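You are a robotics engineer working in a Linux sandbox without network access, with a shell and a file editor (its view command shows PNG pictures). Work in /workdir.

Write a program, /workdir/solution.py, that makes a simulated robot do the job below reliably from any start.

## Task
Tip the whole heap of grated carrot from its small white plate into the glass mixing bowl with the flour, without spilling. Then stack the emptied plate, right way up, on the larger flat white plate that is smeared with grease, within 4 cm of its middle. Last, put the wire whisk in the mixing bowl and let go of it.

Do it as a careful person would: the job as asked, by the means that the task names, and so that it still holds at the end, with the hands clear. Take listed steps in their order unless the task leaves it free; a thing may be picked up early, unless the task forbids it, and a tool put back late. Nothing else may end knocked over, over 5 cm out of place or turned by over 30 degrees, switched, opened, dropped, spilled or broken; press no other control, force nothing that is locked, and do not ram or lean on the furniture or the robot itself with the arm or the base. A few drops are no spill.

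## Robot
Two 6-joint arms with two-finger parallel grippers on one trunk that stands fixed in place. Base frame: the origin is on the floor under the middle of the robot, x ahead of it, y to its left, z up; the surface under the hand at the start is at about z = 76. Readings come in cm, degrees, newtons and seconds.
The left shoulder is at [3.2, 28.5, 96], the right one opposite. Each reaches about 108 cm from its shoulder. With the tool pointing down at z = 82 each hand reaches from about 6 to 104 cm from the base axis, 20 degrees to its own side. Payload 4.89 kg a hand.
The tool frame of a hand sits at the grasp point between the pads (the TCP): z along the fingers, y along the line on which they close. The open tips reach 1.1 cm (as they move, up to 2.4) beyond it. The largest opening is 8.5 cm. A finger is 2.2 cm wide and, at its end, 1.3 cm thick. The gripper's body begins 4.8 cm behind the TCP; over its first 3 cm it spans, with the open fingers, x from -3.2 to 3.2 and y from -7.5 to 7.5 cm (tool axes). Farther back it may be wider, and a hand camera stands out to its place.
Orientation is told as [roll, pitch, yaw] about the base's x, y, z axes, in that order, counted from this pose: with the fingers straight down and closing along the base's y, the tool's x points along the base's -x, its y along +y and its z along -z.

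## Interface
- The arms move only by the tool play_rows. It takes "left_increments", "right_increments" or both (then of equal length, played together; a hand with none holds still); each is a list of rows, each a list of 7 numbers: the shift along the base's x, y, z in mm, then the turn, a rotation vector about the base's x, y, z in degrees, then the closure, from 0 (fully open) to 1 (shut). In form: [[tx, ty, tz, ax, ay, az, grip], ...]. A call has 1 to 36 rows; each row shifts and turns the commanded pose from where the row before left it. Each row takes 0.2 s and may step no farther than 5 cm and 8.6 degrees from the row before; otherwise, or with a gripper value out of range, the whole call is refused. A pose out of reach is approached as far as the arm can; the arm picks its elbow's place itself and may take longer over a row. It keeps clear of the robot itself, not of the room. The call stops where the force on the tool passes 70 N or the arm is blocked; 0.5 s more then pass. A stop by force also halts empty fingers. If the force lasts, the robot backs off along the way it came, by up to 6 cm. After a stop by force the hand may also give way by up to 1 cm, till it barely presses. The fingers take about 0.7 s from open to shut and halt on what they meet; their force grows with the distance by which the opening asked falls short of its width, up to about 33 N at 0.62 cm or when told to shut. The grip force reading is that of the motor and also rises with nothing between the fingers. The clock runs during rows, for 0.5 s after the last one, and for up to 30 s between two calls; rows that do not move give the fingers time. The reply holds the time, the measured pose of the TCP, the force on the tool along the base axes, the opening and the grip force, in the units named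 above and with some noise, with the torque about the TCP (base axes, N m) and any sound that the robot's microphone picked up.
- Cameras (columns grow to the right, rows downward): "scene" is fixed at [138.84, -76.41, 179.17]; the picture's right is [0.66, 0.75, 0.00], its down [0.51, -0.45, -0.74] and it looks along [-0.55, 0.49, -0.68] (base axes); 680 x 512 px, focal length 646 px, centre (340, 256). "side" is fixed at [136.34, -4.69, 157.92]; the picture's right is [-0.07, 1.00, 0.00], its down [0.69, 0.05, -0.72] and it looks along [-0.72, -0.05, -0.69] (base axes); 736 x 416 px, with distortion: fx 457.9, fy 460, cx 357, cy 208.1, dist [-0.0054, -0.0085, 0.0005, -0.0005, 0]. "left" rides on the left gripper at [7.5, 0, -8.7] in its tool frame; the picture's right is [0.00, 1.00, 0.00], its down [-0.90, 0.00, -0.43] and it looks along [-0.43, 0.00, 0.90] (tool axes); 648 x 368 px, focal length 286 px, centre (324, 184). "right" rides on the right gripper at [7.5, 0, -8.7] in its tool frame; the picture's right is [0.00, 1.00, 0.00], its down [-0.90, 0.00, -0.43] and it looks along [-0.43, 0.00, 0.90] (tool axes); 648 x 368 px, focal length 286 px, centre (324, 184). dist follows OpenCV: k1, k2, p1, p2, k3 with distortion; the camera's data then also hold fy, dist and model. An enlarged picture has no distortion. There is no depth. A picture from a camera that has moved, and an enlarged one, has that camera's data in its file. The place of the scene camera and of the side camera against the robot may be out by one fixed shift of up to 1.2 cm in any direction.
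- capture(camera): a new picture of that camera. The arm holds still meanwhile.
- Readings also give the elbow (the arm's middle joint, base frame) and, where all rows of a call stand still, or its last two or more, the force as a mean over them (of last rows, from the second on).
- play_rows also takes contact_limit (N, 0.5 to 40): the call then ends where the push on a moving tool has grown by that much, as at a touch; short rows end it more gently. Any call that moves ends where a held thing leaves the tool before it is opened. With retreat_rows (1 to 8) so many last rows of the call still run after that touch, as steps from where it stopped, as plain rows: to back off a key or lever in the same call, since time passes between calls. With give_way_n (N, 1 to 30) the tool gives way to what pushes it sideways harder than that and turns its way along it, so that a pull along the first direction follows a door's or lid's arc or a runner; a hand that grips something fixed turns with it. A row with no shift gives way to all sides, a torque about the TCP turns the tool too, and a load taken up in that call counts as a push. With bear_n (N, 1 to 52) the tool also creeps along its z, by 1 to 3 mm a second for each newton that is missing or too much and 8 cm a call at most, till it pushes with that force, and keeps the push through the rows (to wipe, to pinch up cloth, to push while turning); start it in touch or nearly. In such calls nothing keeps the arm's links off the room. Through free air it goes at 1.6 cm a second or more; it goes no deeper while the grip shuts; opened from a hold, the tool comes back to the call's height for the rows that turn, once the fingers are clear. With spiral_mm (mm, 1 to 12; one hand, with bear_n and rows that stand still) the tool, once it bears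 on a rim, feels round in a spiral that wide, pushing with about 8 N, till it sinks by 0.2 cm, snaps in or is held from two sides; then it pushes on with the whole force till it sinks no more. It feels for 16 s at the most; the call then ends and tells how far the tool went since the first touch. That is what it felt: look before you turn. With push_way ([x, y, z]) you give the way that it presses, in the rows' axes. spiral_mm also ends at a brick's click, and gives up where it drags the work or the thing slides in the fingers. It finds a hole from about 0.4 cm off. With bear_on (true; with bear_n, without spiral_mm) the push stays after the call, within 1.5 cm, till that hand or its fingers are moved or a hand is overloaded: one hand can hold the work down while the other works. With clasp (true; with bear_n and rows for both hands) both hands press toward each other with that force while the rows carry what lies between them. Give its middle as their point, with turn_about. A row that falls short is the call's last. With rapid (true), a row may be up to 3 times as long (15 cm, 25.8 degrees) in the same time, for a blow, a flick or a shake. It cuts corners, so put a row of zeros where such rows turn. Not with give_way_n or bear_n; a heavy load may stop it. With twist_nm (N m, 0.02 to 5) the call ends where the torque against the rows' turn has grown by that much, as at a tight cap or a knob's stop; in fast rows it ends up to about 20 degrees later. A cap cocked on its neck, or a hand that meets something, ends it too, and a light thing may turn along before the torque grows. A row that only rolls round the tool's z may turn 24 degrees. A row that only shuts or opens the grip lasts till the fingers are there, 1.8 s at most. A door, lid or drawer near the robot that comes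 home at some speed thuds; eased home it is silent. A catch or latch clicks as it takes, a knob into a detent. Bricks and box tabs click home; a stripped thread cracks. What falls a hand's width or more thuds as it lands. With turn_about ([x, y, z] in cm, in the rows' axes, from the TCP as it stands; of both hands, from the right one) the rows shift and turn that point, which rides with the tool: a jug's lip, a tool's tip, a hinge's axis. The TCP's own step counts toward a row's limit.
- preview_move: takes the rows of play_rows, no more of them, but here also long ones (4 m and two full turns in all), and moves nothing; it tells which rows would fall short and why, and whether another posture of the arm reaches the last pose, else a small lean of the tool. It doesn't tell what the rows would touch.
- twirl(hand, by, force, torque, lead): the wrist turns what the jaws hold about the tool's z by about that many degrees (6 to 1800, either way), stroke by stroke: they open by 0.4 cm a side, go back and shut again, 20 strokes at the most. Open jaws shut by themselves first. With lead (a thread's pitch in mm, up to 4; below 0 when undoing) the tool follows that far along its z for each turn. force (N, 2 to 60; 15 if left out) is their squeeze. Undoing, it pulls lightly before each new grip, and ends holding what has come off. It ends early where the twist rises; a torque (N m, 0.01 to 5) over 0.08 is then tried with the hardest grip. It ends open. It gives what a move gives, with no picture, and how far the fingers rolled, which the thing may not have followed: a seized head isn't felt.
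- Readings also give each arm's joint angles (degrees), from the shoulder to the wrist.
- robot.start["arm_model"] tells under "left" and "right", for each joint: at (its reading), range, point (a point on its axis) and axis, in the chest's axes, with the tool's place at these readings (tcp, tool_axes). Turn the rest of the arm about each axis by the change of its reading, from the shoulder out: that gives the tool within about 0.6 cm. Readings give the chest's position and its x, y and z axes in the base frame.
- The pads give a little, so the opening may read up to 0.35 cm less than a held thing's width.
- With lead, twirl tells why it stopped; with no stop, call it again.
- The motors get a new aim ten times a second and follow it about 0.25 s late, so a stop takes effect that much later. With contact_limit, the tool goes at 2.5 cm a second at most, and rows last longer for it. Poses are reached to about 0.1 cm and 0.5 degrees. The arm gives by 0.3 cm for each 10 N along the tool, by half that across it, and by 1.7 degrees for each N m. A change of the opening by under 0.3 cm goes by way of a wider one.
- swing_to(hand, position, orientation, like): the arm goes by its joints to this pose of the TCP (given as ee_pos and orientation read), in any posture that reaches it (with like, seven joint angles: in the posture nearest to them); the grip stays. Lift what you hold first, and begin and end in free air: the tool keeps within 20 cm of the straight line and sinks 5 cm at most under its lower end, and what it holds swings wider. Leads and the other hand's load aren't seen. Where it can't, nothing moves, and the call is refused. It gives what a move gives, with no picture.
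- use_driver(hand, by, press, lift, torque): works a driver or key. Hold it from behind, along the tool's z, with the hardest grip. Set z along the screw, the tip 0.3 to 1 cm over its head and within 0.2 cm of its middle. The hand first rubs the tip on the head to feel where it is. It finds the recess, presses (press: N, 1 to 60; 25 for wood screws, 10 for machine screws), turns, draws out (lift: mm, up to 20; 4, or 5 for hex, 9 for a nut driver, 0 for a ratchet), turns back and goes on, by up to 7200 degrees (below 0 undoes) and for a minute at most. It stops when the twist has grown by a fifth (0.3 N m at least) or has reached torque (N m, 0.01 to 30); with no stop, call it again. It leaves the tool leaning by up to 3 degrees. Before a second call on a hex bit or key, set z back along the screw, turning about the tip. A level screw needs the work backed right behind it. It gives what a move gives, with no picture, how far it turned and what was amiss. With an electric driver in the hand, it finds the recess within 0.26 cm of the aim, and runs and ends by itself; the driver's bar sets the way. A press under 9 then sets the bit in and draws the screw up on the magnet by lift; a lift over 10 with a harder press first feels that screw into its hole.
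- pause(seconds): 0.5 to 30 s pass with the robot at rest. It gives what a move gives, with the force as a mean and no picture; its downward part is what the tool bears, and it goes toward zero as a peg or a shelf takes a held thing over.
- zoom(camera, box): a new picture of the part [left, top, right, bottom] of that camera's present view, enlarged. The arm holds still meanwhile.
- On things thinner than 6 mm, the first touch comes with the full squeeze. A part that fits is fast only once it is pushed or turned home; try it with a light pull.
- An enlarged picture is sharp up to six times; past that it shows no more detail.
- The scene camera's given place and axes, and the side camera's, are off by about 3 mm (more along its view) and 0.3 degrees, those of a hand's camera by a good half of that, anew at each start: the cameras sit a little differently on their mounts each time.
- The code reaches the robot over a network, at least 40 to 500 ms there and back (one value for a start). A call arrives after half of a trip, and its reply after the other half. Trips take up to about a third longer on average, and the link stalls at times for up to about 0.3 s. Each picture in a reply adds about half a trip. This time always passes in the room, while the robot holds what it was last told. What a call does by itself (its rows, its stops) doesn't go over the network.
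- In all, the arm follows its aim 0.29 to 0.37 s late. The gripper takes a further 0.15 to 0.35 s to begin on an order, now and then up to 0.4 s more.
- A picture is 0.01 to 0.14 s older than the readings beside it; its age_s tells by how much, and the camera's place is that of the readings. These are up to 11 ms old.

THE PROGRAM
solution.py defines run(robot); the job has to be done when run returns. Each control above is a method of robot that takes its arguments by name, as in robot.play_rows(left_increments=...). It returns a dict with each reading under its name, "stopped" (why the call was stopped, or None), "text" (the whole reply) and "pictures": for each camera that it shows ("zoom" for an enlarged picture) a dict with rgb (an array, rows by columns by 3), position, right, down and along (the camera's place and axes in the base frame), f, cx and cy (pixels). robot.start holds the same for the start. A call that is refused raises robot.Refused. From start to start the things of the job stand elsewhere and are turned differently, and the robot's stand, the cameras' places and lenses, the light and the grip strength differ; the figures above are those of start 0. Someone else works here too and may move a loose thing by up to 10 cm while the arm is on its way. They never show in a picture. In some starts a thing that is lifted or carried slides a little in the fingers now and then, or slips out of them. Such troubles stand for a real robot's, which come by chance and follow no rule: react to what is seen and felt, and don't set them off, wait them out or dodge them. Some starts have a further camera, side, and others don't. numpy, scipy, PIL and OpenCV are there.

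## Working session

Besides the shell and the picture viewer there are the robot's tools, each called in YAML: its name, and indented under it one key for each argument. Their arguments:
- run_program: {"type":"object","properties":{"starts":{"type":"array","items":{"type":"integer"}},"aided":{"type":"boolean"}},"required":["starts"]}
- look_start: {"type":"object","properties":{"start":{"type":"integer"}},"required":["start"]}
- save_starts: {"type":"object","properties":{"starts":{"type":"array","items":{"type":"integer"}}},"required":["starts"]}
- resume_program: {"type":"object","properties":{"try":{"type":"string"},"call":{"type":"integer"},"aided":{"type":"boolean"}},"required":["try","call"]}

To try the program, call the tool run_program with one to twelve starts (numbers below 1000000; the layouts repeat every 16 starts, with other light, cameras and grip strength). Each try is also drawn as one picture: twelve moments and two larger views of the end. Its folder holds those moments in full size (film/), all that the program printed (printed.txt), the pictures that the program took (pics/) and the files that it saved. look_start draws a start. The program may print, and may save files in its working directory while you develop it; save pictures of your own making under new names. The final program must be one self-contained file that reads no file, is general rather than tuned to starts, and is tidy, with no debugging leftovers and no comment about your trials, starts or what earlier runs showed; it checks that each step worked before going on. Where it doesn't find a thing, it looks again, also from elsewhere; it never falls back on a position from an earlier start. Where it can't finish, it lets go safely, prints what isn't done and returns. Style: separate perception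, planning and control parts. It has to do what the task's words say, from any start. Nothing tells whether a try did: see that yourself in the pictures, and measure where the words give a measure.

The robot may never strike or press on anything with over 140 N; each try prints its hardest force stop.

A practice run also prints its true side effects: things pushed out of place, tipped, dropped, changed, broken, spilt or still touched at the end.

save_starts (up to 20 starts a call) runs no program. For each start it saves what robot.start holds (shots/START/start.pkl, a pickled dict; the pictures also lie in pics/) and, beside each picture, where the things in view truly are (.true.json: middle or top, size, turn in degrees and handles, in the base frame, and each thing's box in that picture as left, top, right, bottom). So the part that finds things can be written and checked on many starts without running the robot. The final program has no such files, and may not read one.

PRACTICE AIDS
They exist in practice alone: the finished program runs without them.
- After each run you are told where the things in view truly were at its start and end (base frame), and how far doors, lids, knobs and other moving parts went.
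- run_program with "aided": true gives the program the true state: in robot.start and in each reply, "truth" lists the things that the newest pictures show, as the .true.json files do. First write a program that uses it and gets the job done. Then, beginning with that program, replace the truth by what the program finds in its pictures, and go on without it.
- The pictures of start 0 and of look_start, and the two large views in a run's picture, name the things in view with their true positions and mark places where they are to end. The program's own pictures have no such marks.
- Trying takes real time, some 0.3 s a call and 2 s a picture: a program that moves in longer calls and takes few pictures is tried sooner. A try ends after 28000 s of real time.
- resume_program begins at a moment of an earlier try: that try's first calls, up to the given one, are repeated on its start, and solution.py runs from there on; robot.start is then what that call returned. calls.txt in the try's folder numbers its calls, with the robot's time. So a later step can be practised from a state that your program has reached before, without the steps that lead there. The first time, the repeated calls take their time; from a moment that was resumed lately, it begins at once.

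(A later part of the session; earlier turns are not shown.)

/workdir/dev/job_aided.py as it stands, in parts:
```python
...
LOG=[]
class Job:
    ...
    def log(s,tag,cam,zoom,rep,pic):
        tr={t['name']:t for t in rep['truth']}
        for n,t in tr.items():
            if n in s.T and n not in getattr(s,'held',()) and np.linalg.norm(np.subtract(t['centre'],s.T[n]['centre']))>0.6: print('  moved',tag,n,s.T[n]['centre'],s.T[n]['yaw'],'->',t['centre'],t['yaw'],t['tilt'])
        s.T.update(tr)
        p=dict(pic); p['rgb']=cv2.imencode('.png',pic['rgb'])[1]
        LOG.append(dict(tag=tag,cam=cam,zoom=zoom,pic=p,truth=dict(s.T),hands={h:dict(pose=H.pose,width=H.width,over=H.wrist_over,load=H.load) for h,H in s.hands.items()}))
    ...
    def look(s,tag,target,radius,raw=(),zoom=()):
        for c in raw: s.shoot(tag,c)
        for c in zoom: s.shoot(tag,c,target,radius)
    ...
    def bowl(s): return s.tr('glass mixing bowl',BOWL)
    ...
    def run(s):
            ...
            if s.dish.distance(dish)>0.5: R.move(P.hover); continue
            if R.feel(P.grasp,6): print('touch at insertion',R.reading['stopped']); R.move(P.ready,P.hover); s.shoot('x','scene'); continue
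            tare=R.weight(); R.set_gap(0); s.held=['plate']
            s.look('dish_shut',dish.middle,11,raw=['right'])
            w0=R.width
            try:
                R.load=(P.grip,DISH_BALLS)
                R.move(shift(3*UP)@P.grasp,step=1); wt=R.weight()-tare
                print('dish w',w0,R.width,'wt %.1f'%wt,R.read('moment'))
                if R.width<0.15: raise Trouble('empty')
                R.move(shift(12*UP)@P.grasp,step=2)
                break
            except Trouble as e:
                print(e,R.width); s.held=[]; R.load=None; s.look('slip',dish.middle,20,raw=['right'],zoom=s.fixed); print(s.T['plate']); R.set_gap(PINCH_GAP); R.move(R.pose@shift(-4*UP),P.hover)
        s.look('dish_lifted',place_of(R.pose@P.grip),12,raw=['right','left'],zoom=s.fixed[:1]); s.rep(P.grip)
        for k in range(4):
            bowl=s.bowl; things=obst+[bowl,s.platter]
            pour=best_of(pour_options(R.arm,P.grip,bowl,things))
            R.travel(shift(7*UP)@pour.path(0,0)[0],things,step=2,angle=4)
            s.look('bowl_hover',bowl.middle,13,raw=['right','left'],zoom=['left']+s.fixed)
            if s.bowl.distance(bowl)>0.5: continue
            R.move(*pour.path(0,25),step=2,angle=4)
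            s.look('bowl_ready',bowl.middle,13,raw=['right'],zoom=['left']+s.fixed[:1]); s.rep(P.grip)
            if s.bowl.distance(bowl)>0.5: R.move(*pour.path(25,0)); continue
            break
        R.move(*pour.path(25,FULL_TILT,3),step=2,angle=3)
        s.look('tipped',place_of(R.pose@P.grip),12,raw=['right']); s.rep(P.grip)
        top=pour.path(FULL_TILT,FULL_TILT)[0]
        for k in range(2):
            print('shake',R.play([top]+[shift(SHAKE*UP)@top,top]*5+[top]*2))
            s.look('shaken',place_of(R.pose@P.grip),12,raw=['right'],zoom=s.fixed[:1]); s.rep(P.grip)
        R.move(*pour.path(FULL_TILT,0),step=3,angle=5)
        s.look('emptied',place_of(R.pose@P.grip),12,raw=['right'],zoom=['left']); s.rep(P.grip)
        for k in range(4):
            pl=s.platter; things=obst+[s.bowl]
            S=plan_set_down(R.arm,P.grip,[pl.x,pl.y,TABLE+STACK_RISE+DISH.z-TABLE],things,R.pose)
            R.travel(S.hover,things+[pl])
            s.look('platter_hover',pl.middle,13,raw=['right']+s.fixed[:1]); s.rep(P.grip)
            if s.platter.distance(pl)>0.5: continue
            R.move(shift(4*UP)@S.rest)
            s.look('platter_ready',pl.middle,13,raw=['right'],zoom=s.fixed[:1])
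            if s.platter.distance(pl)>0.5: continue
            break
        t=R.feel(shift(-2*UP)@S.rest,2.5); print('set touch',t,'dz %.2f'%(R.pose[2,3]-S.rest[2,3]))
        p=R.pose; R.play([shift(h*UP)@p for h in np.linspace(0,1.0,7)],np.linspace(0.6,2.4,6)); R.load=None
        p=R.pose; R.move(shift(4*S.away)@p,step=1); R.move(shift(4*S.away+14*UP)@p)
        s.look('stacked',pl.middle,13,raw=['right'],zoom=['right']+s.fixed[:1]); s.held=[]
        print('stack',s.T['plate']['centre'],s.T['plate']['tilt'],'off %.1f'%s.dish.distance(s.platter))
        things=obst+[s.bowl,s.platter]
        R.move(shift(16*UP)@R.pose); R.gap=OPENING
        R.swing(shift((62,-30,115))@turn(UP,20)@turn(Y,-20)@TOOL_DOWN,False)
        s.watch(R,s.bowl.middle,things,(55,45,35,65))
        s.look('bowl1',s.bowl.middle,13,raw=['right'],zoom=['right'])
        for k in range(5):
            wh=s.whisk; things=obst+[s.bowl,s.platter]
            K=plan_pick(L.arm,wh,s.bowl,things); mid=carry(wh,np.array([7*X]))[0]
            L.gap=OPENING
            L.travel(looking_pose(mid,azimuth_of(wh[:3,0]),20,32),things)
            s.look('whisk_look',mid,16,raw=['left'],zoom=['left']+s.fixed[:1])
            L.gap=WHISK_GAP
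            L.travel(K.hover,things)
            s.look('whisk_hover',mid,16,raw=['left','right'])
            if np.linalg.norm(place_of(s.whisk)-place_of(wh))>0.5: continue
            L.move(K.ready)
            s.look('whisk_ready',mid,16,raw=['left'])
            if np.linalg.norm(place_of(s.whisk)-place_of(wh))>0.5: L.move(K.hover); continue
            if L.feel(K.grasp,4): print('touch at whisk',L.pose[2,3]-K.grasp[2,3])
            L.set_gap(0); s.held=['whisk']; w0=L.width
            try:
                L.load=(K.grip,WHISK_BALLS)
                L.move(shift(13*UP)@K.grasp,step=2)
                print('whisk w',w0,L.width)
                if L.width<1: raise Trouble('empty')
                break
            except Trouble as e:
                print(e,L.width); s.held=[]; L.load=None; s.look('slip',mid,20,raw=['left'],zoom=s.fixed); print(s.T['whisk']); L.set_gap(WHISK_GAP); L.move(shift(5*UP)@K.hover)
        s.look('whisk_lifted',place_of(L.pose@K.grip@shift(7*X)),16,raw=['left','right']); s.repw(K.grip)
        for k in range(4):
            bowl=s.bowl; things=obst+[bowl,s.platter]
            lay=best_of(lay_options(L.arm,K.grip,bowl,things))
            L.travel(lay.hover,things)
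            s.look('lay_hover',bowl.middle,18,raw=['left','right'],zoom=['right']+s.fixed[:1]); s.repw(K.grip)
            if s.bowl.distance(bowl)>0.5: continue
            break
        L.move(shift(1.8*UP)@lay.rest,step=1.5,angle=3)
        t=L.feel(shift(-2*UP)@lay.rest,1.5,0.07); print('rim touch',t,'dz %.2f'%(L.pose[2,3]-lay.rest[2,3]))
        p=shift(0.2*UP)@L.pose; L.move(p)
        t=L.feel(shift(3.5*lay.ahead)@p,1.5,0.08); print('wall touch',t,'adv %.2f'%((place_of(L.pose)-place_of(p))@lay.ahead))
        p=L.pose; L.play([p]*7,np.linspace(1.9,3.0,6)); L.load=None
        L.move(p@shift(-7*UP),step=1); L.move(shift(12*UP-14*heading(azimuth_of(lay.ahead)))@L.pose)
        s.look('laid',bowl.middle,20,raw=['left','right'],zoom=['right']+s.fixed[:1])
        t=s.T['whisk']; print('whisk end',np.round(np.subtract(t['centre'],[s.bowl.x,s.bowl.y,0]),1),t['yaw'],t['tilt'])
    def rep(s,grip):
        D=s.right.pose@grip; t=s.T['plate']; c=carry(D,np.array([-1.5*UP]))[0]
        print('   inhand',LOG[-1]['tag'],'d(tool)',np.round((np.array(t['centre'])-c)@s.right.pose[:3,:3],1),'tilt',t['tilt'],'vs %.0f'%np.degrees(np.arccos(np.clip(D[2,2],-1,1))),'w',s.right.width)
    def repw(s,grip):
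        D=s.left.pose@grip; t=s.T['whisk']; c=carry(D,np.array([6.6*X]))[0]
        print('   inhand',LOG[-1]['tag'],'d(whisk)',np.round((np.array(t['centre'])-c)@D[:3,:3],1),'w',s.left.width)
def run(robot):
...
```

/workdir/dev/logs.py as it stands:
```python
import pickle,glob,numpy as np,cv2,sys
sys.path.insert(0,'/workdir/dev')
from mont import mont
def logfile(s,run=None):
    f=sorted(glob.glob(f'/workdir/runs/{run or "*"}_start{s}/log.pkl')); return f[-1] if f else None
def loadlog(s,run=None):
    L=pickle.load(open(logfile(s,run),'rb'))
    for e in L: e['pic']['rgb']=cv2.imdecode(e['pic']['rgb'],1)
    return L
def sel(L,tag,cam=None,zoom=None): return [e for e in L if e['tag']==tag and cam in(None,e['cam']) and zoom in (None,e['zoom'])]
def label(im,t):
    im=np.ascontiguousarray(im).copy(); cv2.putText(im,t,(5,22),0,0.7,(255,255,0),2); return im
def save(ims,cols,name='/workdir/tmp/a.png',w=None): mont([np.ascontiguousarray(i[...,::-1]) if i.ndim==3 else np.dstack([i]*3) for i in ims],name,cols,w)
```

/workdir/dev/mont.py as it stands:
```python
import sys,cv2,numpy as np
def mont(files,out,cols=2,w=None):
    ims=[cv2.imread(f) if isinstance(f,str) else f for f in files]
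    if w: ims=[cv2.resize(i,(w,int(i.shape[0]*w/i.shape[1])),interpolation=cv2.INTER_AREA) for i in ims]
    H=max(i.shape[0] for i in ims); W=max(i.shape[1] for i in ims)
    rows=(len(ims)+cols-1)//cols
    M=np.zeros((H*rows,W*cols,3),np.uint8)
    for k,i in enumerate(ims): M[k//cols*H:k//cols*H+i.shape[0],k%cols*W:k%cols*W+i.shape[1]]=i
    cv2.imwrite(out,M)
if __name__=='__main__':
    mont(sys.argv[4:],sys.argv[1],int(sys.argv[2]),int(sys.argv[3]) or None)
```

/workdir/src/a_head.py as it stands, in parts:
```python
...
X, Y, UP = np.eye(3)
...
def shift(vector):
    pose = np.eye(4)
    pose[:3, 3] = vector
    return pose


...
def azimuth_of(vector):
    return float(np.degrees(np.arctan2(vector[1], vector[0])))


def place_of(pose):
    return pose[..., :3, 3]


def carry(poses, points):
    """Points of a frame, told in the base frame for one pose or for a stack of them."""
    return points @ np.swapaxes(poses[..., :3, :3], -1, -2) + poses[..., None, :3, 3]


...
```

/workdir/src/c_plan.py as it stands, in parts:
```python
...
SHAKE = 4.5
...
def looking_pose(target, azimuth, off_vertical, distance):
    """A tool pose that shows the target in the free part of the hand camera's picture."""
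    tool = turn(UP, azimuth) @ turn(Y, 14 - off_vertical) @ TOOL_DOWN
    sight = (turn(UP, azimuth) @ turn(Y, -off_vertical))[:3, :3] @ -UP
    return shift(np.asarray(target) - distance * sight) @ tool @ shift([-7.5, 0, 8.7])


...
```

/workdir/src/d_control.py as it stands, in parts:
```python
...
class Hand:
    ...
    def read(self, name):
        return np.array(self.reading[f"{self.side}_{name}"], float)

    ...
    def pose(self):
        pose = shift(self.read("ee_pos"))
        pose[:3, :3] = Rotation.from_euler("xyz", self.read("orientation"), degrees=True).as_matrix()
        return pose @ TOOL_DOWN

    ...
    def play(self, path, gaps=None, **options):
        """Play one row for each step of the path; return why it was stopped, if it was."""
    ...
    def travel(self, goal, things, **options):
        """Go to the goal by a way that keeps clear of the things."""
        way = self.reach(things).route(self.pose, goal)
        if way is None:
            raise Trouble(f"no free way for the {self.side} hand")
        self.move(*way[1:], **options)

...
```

View /workdir/tmp/a.png

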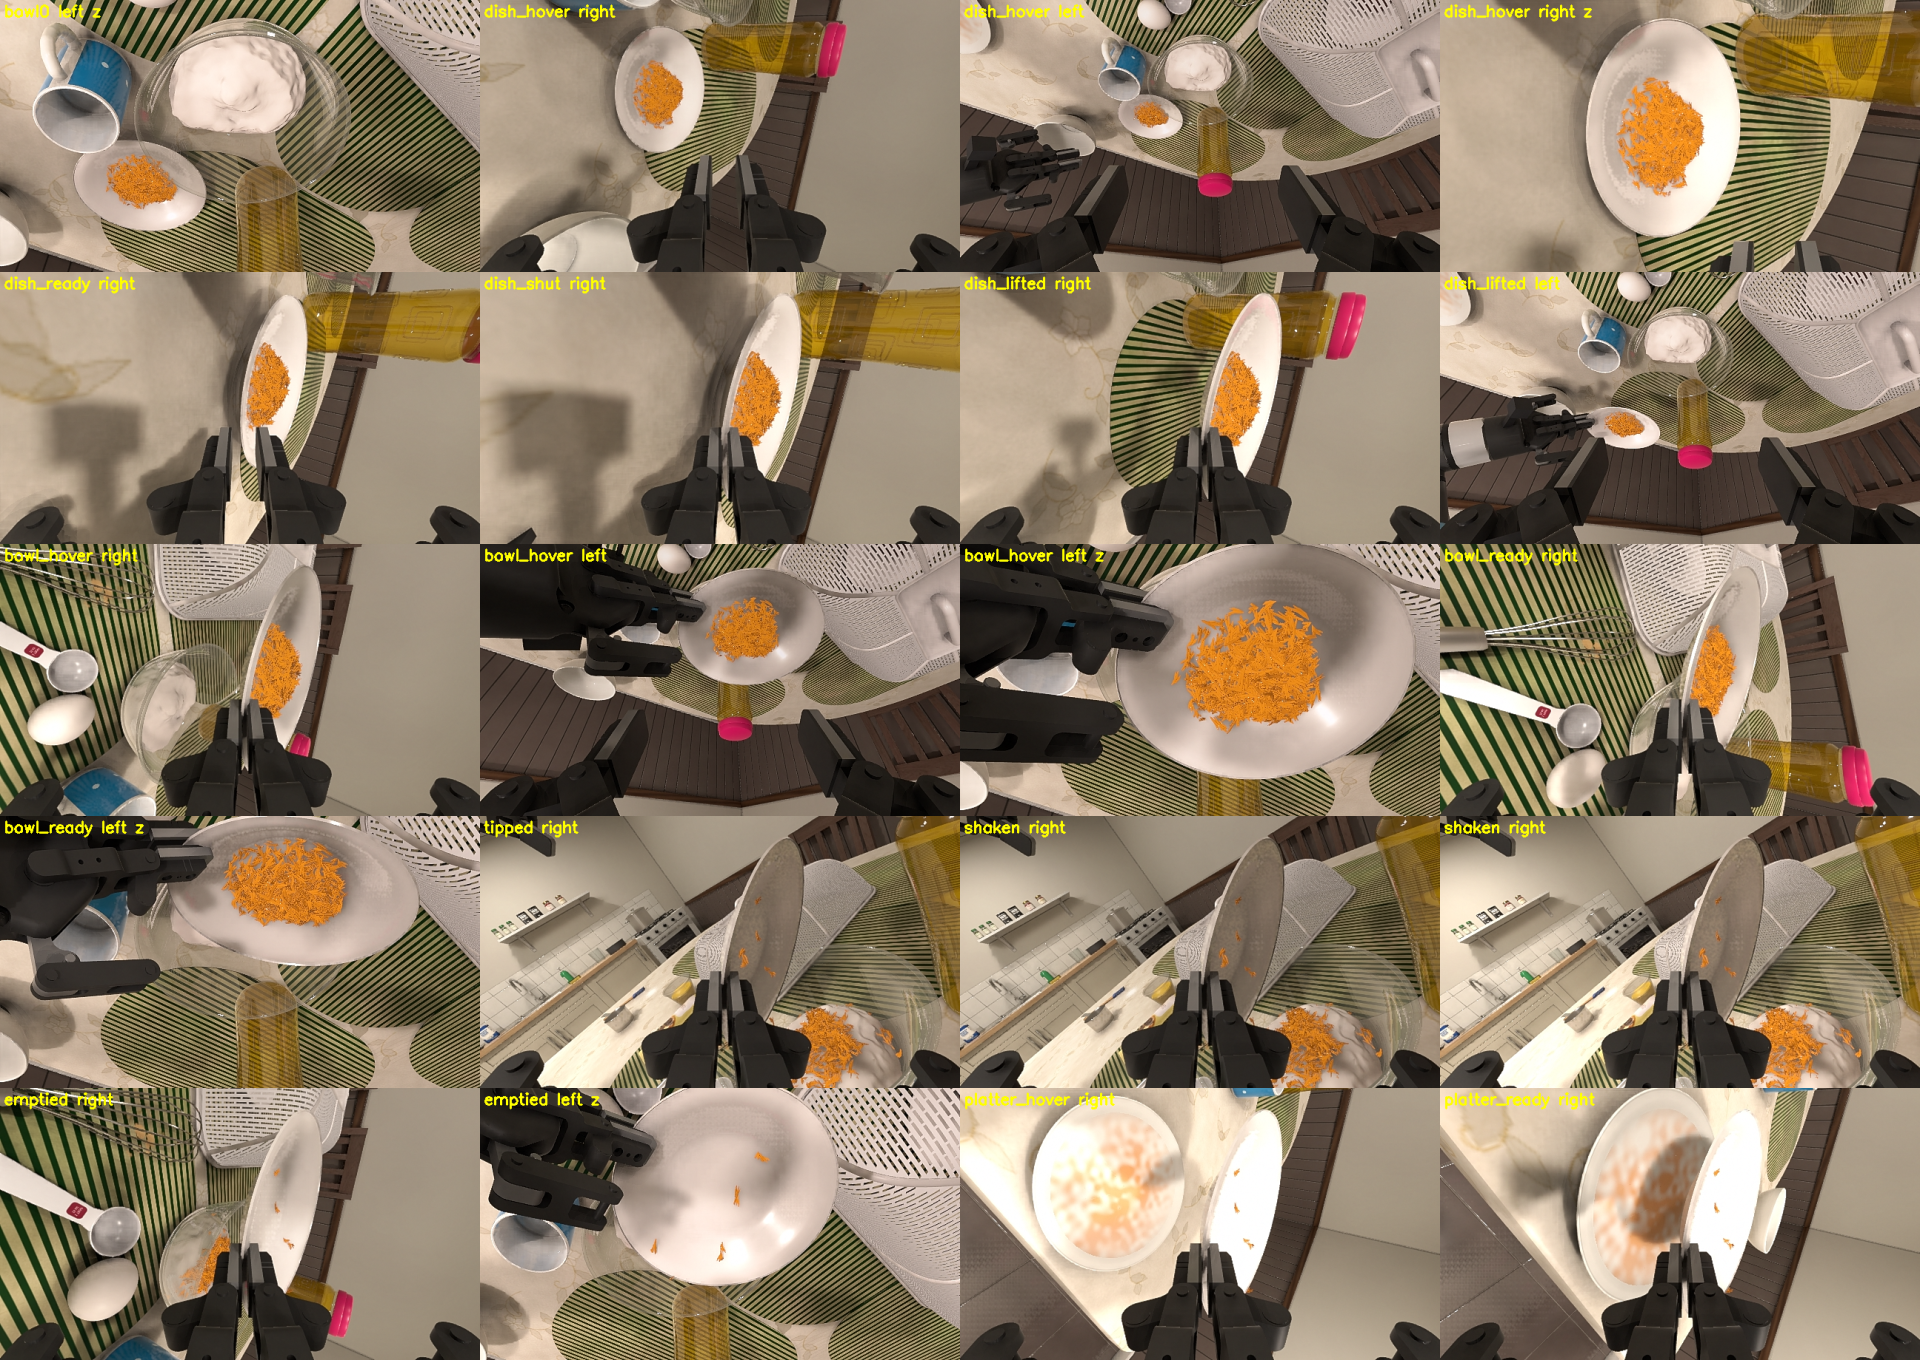

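View /workdir/tmp/b.png

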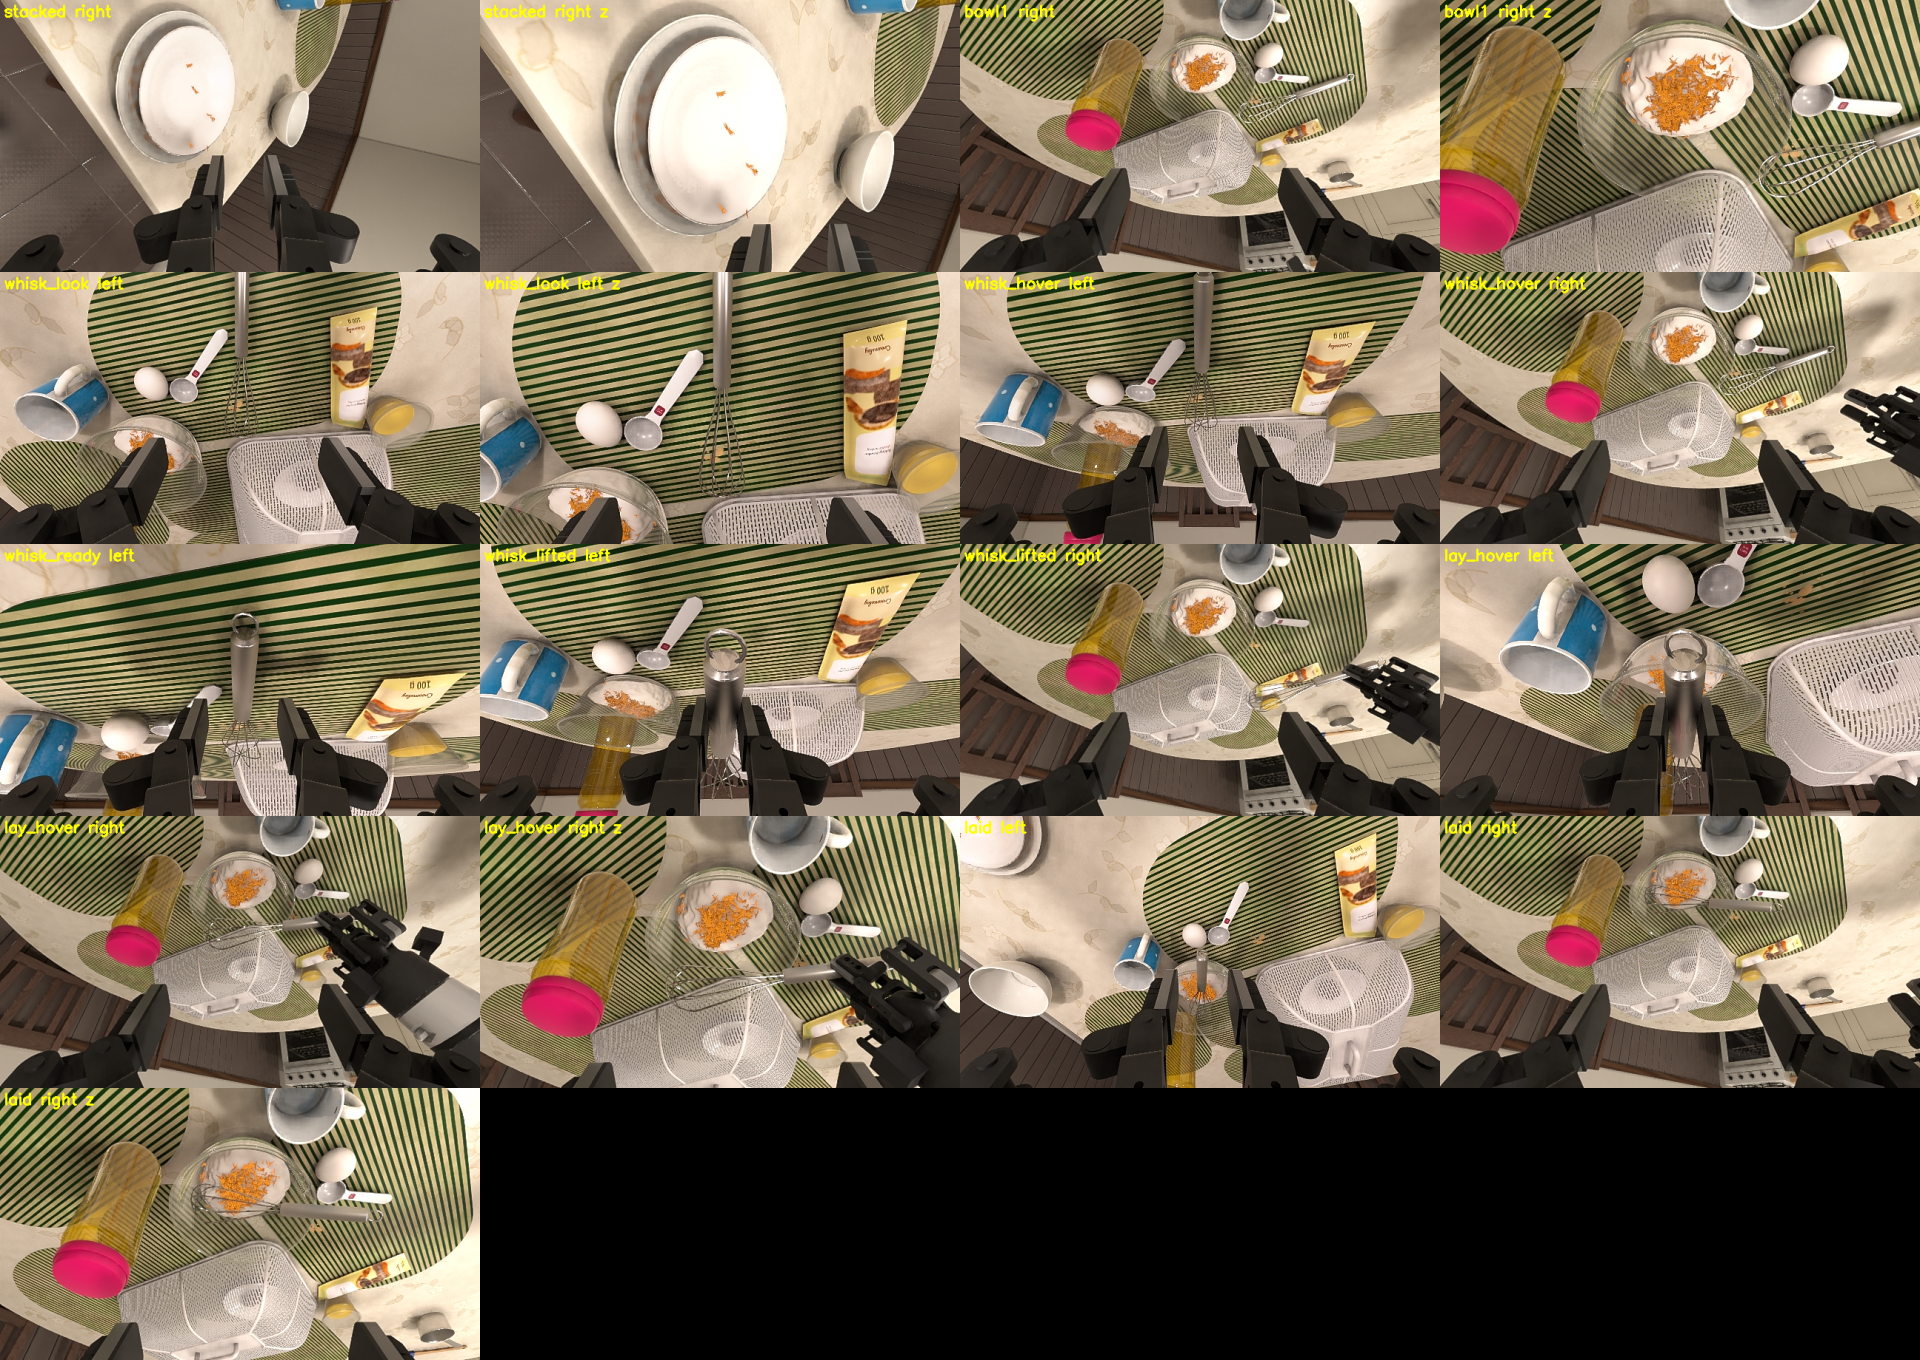

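```bash
cd /workdir; python3 - <<'E'
s=open('dev/job_aided.py').read()
s=s.replace("if n in s.T and n not in","if n in s.T and 'mat' not in n and n not in")
s=s.replace("        print('   inhand',LOG[-1]['tag'],'d(tool)'","        if np.linalg.norm(np.array(t['centre'])-c)>0.8: print('   inhand',LOG[-1]['tag'],'d(tool)'")
s=s.replace("        print('   inhand',LOG[-1]['tag'],'d(whisk)'","        if np.linalg.norm(np.array(t['centre'])-c)>0.5: print('   inhand',LOG[-1]['tag'],'d(whisk)'")
s=s.replace("print('shake',R.play([top]+[shift(SHAKE*UP)@top,top]*5+[top]*2))","st=R.play([top]+[shift(SHAKE*UP)@top,top]*5+[top]*2)\n            if st: print('shake',st)")
s=s.replace("print('dish w',w0,R.width,'wt %.1f'%wt,R.read('moment'))","print('dish w',w0,R.width,end='; ')")
s=s.replace("print('set touch',t,'dz %.2f'%(R.pose[2,3]-S.rest[2,3]))","print('set',t,'%.2f'%(R.pose[2,3]-S.rest[2,3]),end='; ')")
s=s.replace("print('whisk w',w0,L.width)","print('whisk w',w0,L.width,end='; ')")
s=s.replace("print('rim touch',t,'dz %.2f'%(L.pose[2,3]-lay.rest[2,3]))","print('rim',t,'%.2f'%(L.pose[2,3]-lay.rest[2,3]),end='; ')")
s=s.replace("print('wall touch',t,'adv %.2f'%((place_of(L.pose)-place_of(p))@lay.ahead))","print('wall',t,'%.2f'%((place_of(L.pose)-place_of(p))@lay.ahead),end='; ')")
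s=s.replace("L.travel(looking_pose(mid,azimuth_of(wh[:3,0]),20,32),things)","L.travel(looking_pose(carry(wh,np.array([3*X]))[0],azimuth_of(wh[:3,0]),15,33),things)")
s=s.replace("for k in range(2):\n            st=","for k in range(1):\n            st=")
s=s.replace("s.look('bowl_ready',bowl.middle,13,raw=['right'],zoom=['left']+s.fixed[:1])","s.look('bowl_ready',bowl.middle,13,raw=['right'],zoom=['left']+s.fixed)")
open('dev/job_aided.py','w').write(s)
E
cat src/a_head.py src/c_plan.py src/d_control.py dev/job_aided.py > solution.py; python3 -c "import ast;ast.parse(open('solution.py').read())"
```

```text
(no output)
```

run_program:
  starts: [2,3,4,5,6,7,8,9,10,11,12,13]
  aided: true

```text
start 2: the program ran to its end; ended at 182 s after 99 calls; force stops 0; side effects: none; picture: runs/013_start2/film.png
truly, at the start (base frame, cm): plate middle [95.9, -26.8, 77.6], turned -90.0 degrees; glass mixing bowl middle [98.3, -7.5, 80.5], turned -90.0 degrees; used side plate middle [51.9, -17.1, 77.0], turned -165.0 degrees; whisk middle [84.4, 11.2, 77.9], turned -11.0 degrees
truly, at the end (base frame, cm): plate middle [52.3, -17.0, 78.1], turned -100.0 degrees; glass mixing bowl middle [98.2, -7.5, 80.5], turned -90.0 degrees; used side plate middle [51.9, -17.1, 77.0], turned -165.0 degrees; whisk middle [93.9, -5.1, 84.4], turned -28.0 degrees; bottle cap middle [110.2, -18.9, 97.0], turned -90.0 degrees; egg middle [85.4, -2.9, 78.3], turned -87.0 degrees; measuring spoon middle [84.6, 4.7, 77.1], turned 131.0 degrees; mug middle [83.8, -14.0, 80.4], turned 134.0 degrees; striped place mat middle [84.5, 11.3, 76.1], turned -90.0 degrees; oil bottle middle [110.2, -18.9, 86.8], turned -90.0 degrees; cereal bowl middle [79.5, -43.5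, 79.4], turned -90.0 degrees; baking powder packet middle [91.8, 27.7, 77.1], turned -89.0 degrees
dish w 0.36 0.36; set True -0.76; stack [52.3, -17.0, 78.1] 0 off 0.4
whisk w 1.87 1.87; rim True 0.06; wall True 0.50; whisk end [-4.3  2.4 84.4] -28.0 23

start 3: the program ran to its end; ended at 165 s after 99 calls; force stops 0; side effects: none; picture: runs/013_start3/film.png
truly, at the start (base frame, cm): plate middle [90.9, -21.7, 77.6], turned -90.0 degrees; glass mixing bowl middle [93.3, -2.5, 80.5], turned -90.0 degrees; used side plate middle [50.5, -17.3, 77.0], turned 16.0 degrees; whisk middle [79.4, 16.2, 77.9], turned -11.0 degrees; striped place mat middle [79.5, 16.3, 76.1], turned -90.0 degrees; measuring spoon middle [79.6, 9.7, 77.1], turned 131.0 degrees; egg middle [80.5, 2.1, 78.3], turned -86.0 degrees
truly, at the end (base frame, cm): plate middle [50.7, -17.4, 78.1], turned -106.0 degrees; glass mixing bowl middle [93.2, -2.5, 80.5], turned -90.0 degrees; used side plate middle [50.5, -17.3, 77.0], turned 15.0 degrees; whisk middle [88.9, -0.3, 84.4], turned -27.0 degrees; bottle cap middle [105.3, -13.9, 97.0], turned -90.0 degrees; egg middle [80.4, 2.1, 78.3], turned -87.0 degrees; measuring spoon middle [79.6, 9.7, 77.1], turned 131.0 degrees; striped place mat middle [79.5, 16.3, 76.1], turned -90.0 degrees; mug middle [78.8, -9.0, 80.4], turned 134.0 degrees; oil bottle middle [105.3, -13.9, 86.8], turned -90.0 degrees; cereal bowl middle [74.5, -38.5, 79.4], turned -90.0 degrees; baking powder packet middle [86.8, 32.8, 77.1], turned -89.0 degrees
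dish w 0.36 0.36; set True -0.70; stack [50.7, -17.4, 78.1] 0 off 0.2
whisk w 1.83 1.83; rim True 0.16; wall True 0.49; whisk end [-4.3  2.2 84.4] -27.0 23

start 4: the program ran to its end; ended at 196 s after 116 calls; force stops 0; side effects: none; picture: runs/013_start4/film.png
truly, at the start (base frame, cm): plate middle [85.9, -16.8, 77.6], turned -90.0 degrees; glass mixing bowl middle [88.3, 2.5, 80.5], turned -90.0 degrees; used side plate middle [42.0, -9.3, 77.0], turned 175.0 degrees; whisk middle [74.4, 21.2, 77.9], turned -11.0 degrees; cereal bowl middle [69.5, -33.5, 79.4], turned -90.0 degrees; mug middle [73.8, -4.0, 80.4], turned 134.0 degrees
truly, at the end (base frame, cm): plate middle [42.7, -9.7, 78.1], turned -100.0 degrees; glass mixing bowl middle [88.2, 2.5, 80.5], turned -90.0 degrees; used side plate middle [42.0, -9.3, 77.0], turned 175.0 degrees; whisk middle [83.9, 4.7, 84.4], turned -26.0 degrees; bottle cap middle [100.2, -8.9, 97.0], turned -90.0 degrees; egg middle [75.4, 7.1, 78.3], turned -87.0 degrees; measuring spoon middle [74.6, 14.7, 77.1], turned 131.0 degrees; mug middle [73.8, -4.0, 80.4], turned 134.0 degrees; striped place mat middle [74.5, 21.3, 76.1], turned -90.0 degrees; oil bottle middle [100.2, -8.9, 86.8], turned -90.0 degrees; cereal bowl middle [69.5, -33.5, 79.4], turned -90.0 degrees; baking powder packet middle [81.8, 37.7, 77.1], turned -89.0 degrees
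dish w 0.37 0.37; set True -0.34; stack [42.7, -9.7, 78.1] 0 off 0.8
the left hand did not get where it was sent (stopped in row 8 (left hand): the held thing left the tool; the commanded pose is now the measured one) 0.0
{'name': 'whisk', 'centre': [74.3, 21.3, 77.9], 'size': [26.9, 6.1, 5.7], 'yaw': -10.0, 'tilt': 15, 'foot_top_z': [73.4, 82.5]}
whisk w 1.84 1.84; rim True 0.11; wall True 0.46; whisk end [-4.3  2.2 84.4] -26.0 22

start 5: the program ran to its end; ended at 148 s after 99 calls; force stops 0; side effects: none; picture: runs/013_start5/film.png
truly, at the start (base frame, cm): plate middle [90.9, -21.8, 77.6], turned -90.0 degrees; glass mixing bowl middle [93.3, -2.5, 80.5], turned -90.0 degrees; used side plate middle [47.6, -6.7, 77.0], turned 23.0 degrees; whisk middle [79.4, 16.2, 77.9], turned -11.0 degrees
truly, at the end (base frame, cm): plate middle [47.9, -6.5, 78.1], turned -86.0 degrees; glass mixing bowl middle [93.3, -2.6, 80.5], turned -90.0 degrees; used side plate middle [47.6, -6.7, 77.0], turned 23.0 degrees; whisk middle [89.0, -0.2, 84.4], turned -28.0 degrees; bottle cap middle [105.2, -13.9, 97.0], turned -90.0 degrees; egg middle [80.4, 2.1, 78.3], turned -87.0 degrees; measuring spoon middle [79.6, 9.7, 77.1], turned 131.0 degrees; striped place mat middle [79.5, 16.3, 76.1], turned -90.0 degrees; mug middle [78.8, -9.0, 80.4], turned 134.0 degrees; oil bottle middle [105.2, -13.9, 86.8], turned -90.0 degrees; cereal bowl middle [74.5, -38.5, 79.4], turned -90.0 degrees; baking powder packet middle [86.8, 32.7, 77.1], turned -89.0 degrees
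dish w 0.34 0.34; set True -0.74; stack [47.9, -6.5, 78.1] 0 off 0.4
whisk w 1.84 1.84; rim True 0.03; wall True 0.89; whisk end [-4.3  2.4 84.4] -28.0 23

start 6: the program ran to its end; ended at 142 s after 99 calls; force stops 0; side effects: none; picture: runs/013_start6/film.png
truly, at the start (base frame, cm): plate middle [95.9, -16.8, 77.6], turned -90.0 degrees; glass mixing bowl middle [98.3, 2.5, 80.5], turned -90.0 degrees; used side plate middle [58.4, -12.9, 77.0], turned -171.0 degrees; whisk middle [84.4, 21.2, 77.9], turned -11.0 degrees
truly, at the end (base frame, cm): plate middle [59.5, -13.1, 78.1], turned -83.0 degrees; glass mixing bowl middle [98.3, 2.4, 80.5], turned -90.0 degrees; used side plate middle [58.4, -12.9, 77.0], turned -171.0 degrees; whisk middle [93.8, 4.5, 84.4], turned -24.0 degrees; bottle cap middle [110.2, -8.9, 97.0], turned -90.0 degrees; egg middle [85.4, 7.1, 78.3], turned -87.0 degrees; measuring spoon middle [84.6, 14.7, 77.1], turned 131.0 degrees; mug middle [83.8, -4.0, 80.4], turned 134.0 degrees; striped place mat middle [84.5, 21.3, 76.1], turned -90.0 degrees; oil bottle middle [110.2, -8.9, 86.8], turned -90.0 degrees; cereal bowl middle [79.5, -33.5, 79.4], turned -90.0 degrees; baking powder packet middle [91.8, 37.7, 77.1], turned -89.0 degrees
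dish w 0.36 0.36;    inhand shaken d(tool) [-0.8  0.4 -0.3] tilt 118 vs 120 w 0.36
   inhand emptied d(tool) [-0.8  0.2 -0.2] tilt 2 vs 0 w 0.36
   inhand platter_hover d(tool) [-0.6 -1.6  1.3] tilt 17 vs 5 w 0.49
set True -0.45; stack [59.5, -13.1, 78.1] 0 off 1.1
whisk w 1.84 1.84; rim True 0.27; wall True 0.62; whisk end [-4.5  2.1 84.4] -24.0 21

start 7: the program ran to its end; ended at 168 s after 99 calls; force stops 0; side effects: none; picture: runs/013_start7/film.png
truly, at the start (base frame, cm): plate middle [90.9, -16.8, 77.6], turned -90.0 degrees; glass mixing bowl middle [93.3, 2.5, 80.5], turned -90.0 degrees; used side plate middle [48.1, -9.4, 77.0], turned -165.0 degrees; whisk middle [79.4, 21.2, 77.9], turned -11.0 degrees; cereal bowl middle [74.5, -33.5, 79.4], turned -90.0 degrees; mug middle [78.8, -4.0, 80.4], turned 134.0 degrees
truly, at the end (base frame, cm): plate middle [48.2, -9.3, 78.1], turned -91.0 degrees; glass mixing bowl middle [93.2, 2.5, 80.5], turned -90.0 degrees; used side plate middle [48.1, -9.4, 77.0], turned -165.0 degrees; whisk middle [88.8, 4.5, 84.4], turned -25.0 degrees; bottle cap middle [105.2, -8.9, 97.0], turned -90.0 degrees; egg middle [80.4, 7.1, 78.3], turned -87.0 degrees; measuring spoon middle [79.6, 14.7, 77.1], turned 131.0 degrees; mug middle [78.8, -4.0, 80.4], turned 134.0 degrees; striped place mat middle [79.5, 21.3, 76.1], turned -90.0 degrees; oil bottle middle [105.2, -8.9, 86.8], turned -90.0 degrees; cereal bowl middle [74.5, -33.5, 79.4], turned -90.0 degrees; baking powder packet middle [86.8, 37.7, 77.1], turned -89.0 degrees
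dish w 0.36 0.36; set True -0.72; stack [48.2, -9.3, 78.1] 0 off 0.1
whisk w 1.84 1.84; rim True 0.10; wall True 0.75; whisk end [-4.4  2.  84.4] -25.0 23

start 8: the program ran to its end; ended at 205 s after 110 calls; force stops 0; side effects: none; picture: runs/013_start8/film.png
truly, at the start (base frame, cm): plate middle [90.9, -21.8, 77.6], turned -90.0 degrees; glass mixing bowl middle [93.3, -2.5, 80.5], turned -90.0 degrees; used side plate middle [51.3, -18.8, 77.0], turned -5.0 degrees; whisk middle [79.4, 16.2, 77.9], turned -11.0 degrees
truly, at the end (base frame, cm): plate middle [51.7, -19.2, 78.1], turned -108.0 degrees; glass mixing bowl middle [93.2, -2.5, 80.5], turned -90.0 degrees; used side plate middle [51.3, -18.8, 77.0], turned -5.0 degrees; whisk middle [88.9, -0.2, 84.4], turned -28.0 degrees; bottle cap middle [105.2, -13.9, 97.0], turned -90.0 degrees; egg middle [80.4, 2.1, 78.3], turned -87.0 degrees; measuring spoon middle [79.6, 9.7, 77.1], turned 131.0 degrees; striped place mat middle [79.5, 16.3, 76.1], turned -90.0 degrees; mug middle [78.8, -9.0, 80.4], turned 134.0 degrees; oil bottle middle [105.2, -13.9, 86.8], turned -90.0 degrees; cereal bowl middle [74.5, -38.5, 79.4], turned -90.0 degrees; baking powder packet middle [86.8, 32.7, 77.1], turned -89.0 degrees
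touch at insertion stopped in row 17 (right hand): the force on the tool changed by as much as was asked; the commanded pose now lies on the row's line, as far along as the tool got
dish w 0.36 0.36; set True -0.54; stack [51.7, -19.2, 78.1] 0 off 0.6
whisk w 1.84 1.84; rim True 0.14; wall True 0.54; whisk end [-4.3  2.3 84.4] -28.0 23

start 9: the program ran to its end; ended at 248 s after 138 calls; force stops 0; side effects: none; picture: runs/013_start9/film.png
truly, at the start (base frame, cm): plate middle [90.9, -16.8, 77.6], turned -90.0 degrees; glass mixing bowl middle [93.3, 2.5, 80.5], turned -90.0 degrees; used side plate middle [51.2, 3.6, 77.0], turned 80.0 degrees; whisk middle [79.4, 21.2, 77.9], turned -11.0 degrees
truly, at the end (base frame, cm): plate middle [51.8, 3.7, 78.1], turned -86.0 degrees; glass mixing bowl middle [93.3, 2.4, 80.5], turned -90.0 degrees; used side plate middle [51.2, 3.6, 77.0], turned 80.0 degrees; whisk middle [88.8, 4.5, 84.4], turned -25.0 degrees; bottle cap middle [105.3, -8.9, 97.0], turned -90.0 degrees; egg middle [80.4, 7.1, 78.3], turned -87.0 degrees; measuring spoon middle [79.6, 14.7, 77.1], turned 131.0 degrees; mug middle [78.8, -4.0, 80.4], turned 134.0 degrees; striped place mat middle [79.5, 21.3, 76.1], turned -90.0 degrees; oil bottle middle [105.2, -8.9, 86.8], turned -90.0 degrees; cereal bowl middle [74.5, -33.5, 79.4], turned -90.0 degrees; baking powder packet middle [86.8, 37.7, 77.1], turned -89.0 degrees
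touch at insertion stopped in row 16 (right hand): the force on the tool changed by as much as was asked; the commanded pose now lies on the row's line, as far along as the tool got
touch at insertion stopped in row 17 (right hand): the force on the tool changed by as much as was asked; the commanded pose now lies on the row's line, as far along as the tool got
dish w 0.37 0.37; set True -0.51; stack [51.8, 3.7, 78.1] 0 off 0.6
the left hand did not get where it was sent (stopped in row 10 (left hand): the held thing left the tool; the commanded pose is now the measured one) 0.01
{'name': 'whisk', 'centre': [78.9, 21.2, 77.9], 'size': [26.9, 6.1, 5.7], 'yaw': -12.0, 'tilt': 15, 'foot_top_z': [73.4, 82.5]}
whisk w 1.85 1.85; rim True 0.05; wall True 0.72; whisk end [-4.5  2.1 84.4] -25.0 24

start 10: the program ran to its end; ended at 66 s after 49 calls; force stops 0; side effects: carrot plate is still touched; picture: runs/013_start10/film.png
truly, at the start (base frame, cm): plate middle [85.9, -21.7, 77.6], turned -90.0 degrees; glass mixing bowl middle [88.3, -2.5, 80.5], turned -90.0 degrees; used side plate middle [40.5, -16.9, 77.0], turned 151.0 degrees; whisk middle [74.4, 16.2, 77.9], turned -11.0 degrees; cereal bowl middle [69.5, -38.5, 79.4], turned -90.0 degrees
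truly, at the end (base frame, cm): plate middle [85.2, 6.7, 96.1], turned -105.0 degrees; glass mixing bowl middle [88.3, -2.5, 80.5], turned -90.0 degrees; used side plate middle [40.5, -16.9, 77.0], turned 151.0 degrees; whisk middle [74.4, 16.2, 77.9], turned -11.0 degrees; egg middle [75.5, 2.1, 78.3], turned -86.0 degrees; measuring spoon middle [74.6, 9.7, 77.1], turned 131.0 degrees; striped place mat middle [74.5, 16.3, 76.1], turned -90.0 degrees; mug middle [73.8, -9.0, 80.4], turned 134.0 degrees; bottle cap middle [100.2, -13.8, 97.0], turned -90.0 degrees; baking powder packet middle [81.8, 32.8, 77.1], turned -89.0 degrees; oil bottle middle [100.2, -13.9, 86.8], turned -90.0 degrees; tub lid middle [88.7, 38.8, 81.6], turned -90.0 degrees; saucer middle [103.9, 25.3, 77.5], turned -90.0 degrees; striped place mat middle [108.0, 11.6, 76.1], turned -90.0 degrees; fried meat patty middle [104.0, 25.3, 77.3], turned 15.0 degrees; margarine tub middle [88.7, 38.8, 78.8], turned -90.0 degrees
touch at insertion stopped in row 16 (right hand): the force on the tool changed by as much as was asked; the commanded pose now lies on the row's line, as far along as the tool got
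dish w 0.34 0.34;   ~~~~~~~~~~~~~~^^
  File "solution.py", line 630, in run
    R.move(*pour.path(0,25),step=2,angle=4)
    ~~~~~~^^^^^^^^^^^^^^^^^^^^^^^^^^^^^^^^^
  File "solution.py", line 500, in move
    self.check_arrival(poses[-1], stopped)
    ~~~~~~~~~~~~~~~~~~^^^^^^^^^^^^^^^^^^^^
  File "solution.py", line 505, in check_arrival
    raise Trouble(f"the {self.side} hand did not get where it was sent ({stopped or 'fell short'})")
<run_path>.Trouble: the right hand did not get where it was sent (fell short)

start 11: the program ran to its end; ended at 145 s after 99 calls; force stops 0; side effects: none; picture: runs/013_start11/film.png
truly, at the start (base frame, cm): plate middle [90.9, -26.7, 77.6], turned -90.0 degrees; glass mixing bowl middle [93.3, -7.5, 80.5], turned -90.0 degrees; used side plate middle [48.4, -21.0, 77.0], turned -95.0 degrees; whisk middle [79.4, 11.2, 77.9], turned -11.0 degrees
truly, at the end (base frame, cm): plate middle [48.7, -21.3, 78.1], turned -111.0 degrees; glass mixing bowl middle [93.3, -7.5, 80.5], turned -90.0 degrees; used side plate middle [48.4, -21.0, 77.0], turned -95.0 degrees; whisk middle [88.9, -5.4, 84.5], turned -25.0 degrees; bottle cap middle [105.2, -18.8, 97.0], turned -90.0 degrees; egg middle [80.4, -2.9, 78.3], turned -87.0 degrees; measuring spoon middle [79.6, 4.7, 77.1], turned 131.0 degrees; mug middle [78.8, -14.0, 80.4], turned 134.0 degrees; striped place mat middle [79.5, 11.3, 76.1], turned -90.0 degrees; oil bottle middle [105.2, -18.9, 86.8], turned -90.0 degrees; cereal bowl middle [74.5, -43.5, 79.4], turned -90.0 degrees; baking powder packet middle [86.8, 27.8, 77.1], turned -89.0 degrees
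dish w 0.36 0.36; set True -0.71; stack [48.7, -21.3, 78.1] 0 off 0.4
whisk w 1.85 1.85; rim True 0.17; wall True 0.64; whisk end [-4.4  2.1 84.5] -25.0 20

start 12: the program ran to its end; ended at 147 s after 99 calls; force stops 0; side effects: none; picture: runs/013_start12/film.png
truly, at the start (base frame, cm): plate middle [95.9, -21.8, 77.6], turned -90.0 degrees; glass mixing bowl middle [98.3, -2.5, 80.5], turned -90.0 degrees; used side plate middle [51.9, -12.3, 77.0], turned 52.0 degrees; whisk middle [84.4, 16.2, 77.9], turned -11.0 degrees
truly, at the end (base frame, cm): plate middle [52.9, -12.7, 78.1], turned -97.0 degrees; glass mixing bowl middle [98.3, -2.5, 80.5], turned -90.0 degrees; used side plate middle [51.9, -12.3, 77.0], turned 52.0 degrees; whisk middle [93.8, -0.4, 84.4], turned -26.0 degrees; bottle cap middle [110.2, -13.9, 97.0], turned -90.0 degrees; egg middle [85.4, 2.1, 78.3], turned -87.0 degrees; measuring spoon middle [84.6, 9.7, 77.1], turned 131.0 degrees; mug middle [83.8, -9.0, 80.4], turned 134.0 degrees; striped place mat middle [84.5, 16.3, 76.1], turned -90.0 degrees; oil bottle middle [110.2, -13.9, 86.8], turned -90.0 degrees; cereal bowl middle [79.5, -38.5, 79.4], turned -90.0 degrees; baking powder packet middle [91.8, 32.7, 77.1], turned -89.0 degrees
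dish w 0.35 0.35; set True -0.36; stack [52.9, -12.7, 78.1] 0 off 1.1
whisk w 1.83 1.83; rim True 0.19; wall True 0.63; whisk end [-4.5  2.1 84.4] -26.0 22

start 13: the program ran to its end; ended at 155 s after 99 calls; force stops 0; side effects: none; picture: runs/013_start13/film.png
truly, at the start (base frame, cm): plate middle [90.9, -21.8, 77.6], turned -90.0 degrees; glass mixing bowl middle [93.3, -2.5, 80.5], turned -90.0 degrees; used side plate middle [52.3, -20.2, 77.0], turned 152.0 degrees; whisk middle [79.4, 16.2, 77.9], turned -11.0 degrees
truly, at the end (base frame, cm): plate middle [53.5, -20.4, 78.1], turned -106.0 degrees; glass mixing bowl middle [93.2, -2.5, 80.5], turned -90.0 degrees; used side plate middle [52.3, -20.2, 77.0], turned 152.0 degrees; whisk middle [88.9, -0.1, 84.3], turned -27.0 degrees; bottle cap middle [105.2, -13.9, 97.0], turned -90.0 degrees; egg middle [80.4, 2.1, 78.3], turned -87.0 degrees; measuring spoon middle [79.6, 9.7, 77.1], turned 131.0 degrees; striped place mat middle [79.5, 16.3, 76.1], turned -90.0 degrees; mug middle [78.8, -9.0, 80.4], turned 134.0 degrees; oil bottle middle [105.2, -13.9, 86.8], turned -90.0 degrees; cereal bowl middle [74.5, -38.5, 79.4], turned -90.0 degrees; baking powder packet middle [86.8, 32.7, 77.1], turned -89.0 degrees
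dish w 0.35 0.35;    inhand platter_hover d(tool) [-0.  -0.7  1.4] tilt 10 vs 5 w 0.4
set True -0.47; stack [53.5, -20.4, 78.1] 0 off 1.2
whisk w 1.84 1.84; rim True 0.17; wall True 0.62; whisk end [-4.3  2.4 84.3] -27.0 22
```

```bash
cd /workdir; tail -8 runs/013_start10/calls.txt | cut -c1-250; cat > /tmp/x.py <<'E'
exec(open('/workdir/dev/logs.py').read())
f=lambda e:label(e['pic']['rgb'],f"{e['tag']} {e['cam']} {'z' if e['zoom'] else ''}")
L=loadlog(6); M=loadlog(13); N=loadlog(10)
ims=[f(sel(L,'emptied','right')[0]),f(sel(L,'platter_hover','right')[0]),f(sel(M,'platter_hover','right')[0]),f(sel(L,'dish_shut','right')[0]),cv2.imread(sorted(glob.glob('/workdir/runs/013_start10/film/*'))[-1])[...,::-1],f(sel(L,'platter_hover','scene')[0])]
save(ims,3,w=560)
E
python3 /tmp/x.py
```

```text
42 57.8 s zoom
43 63.1 s play_rows
44 63.4 s capture
45 63.7 s capture
46 64.0 s zoom
47 64.4 s zoom
48 64.7 s zoom
49 65.8 s play_rows
```

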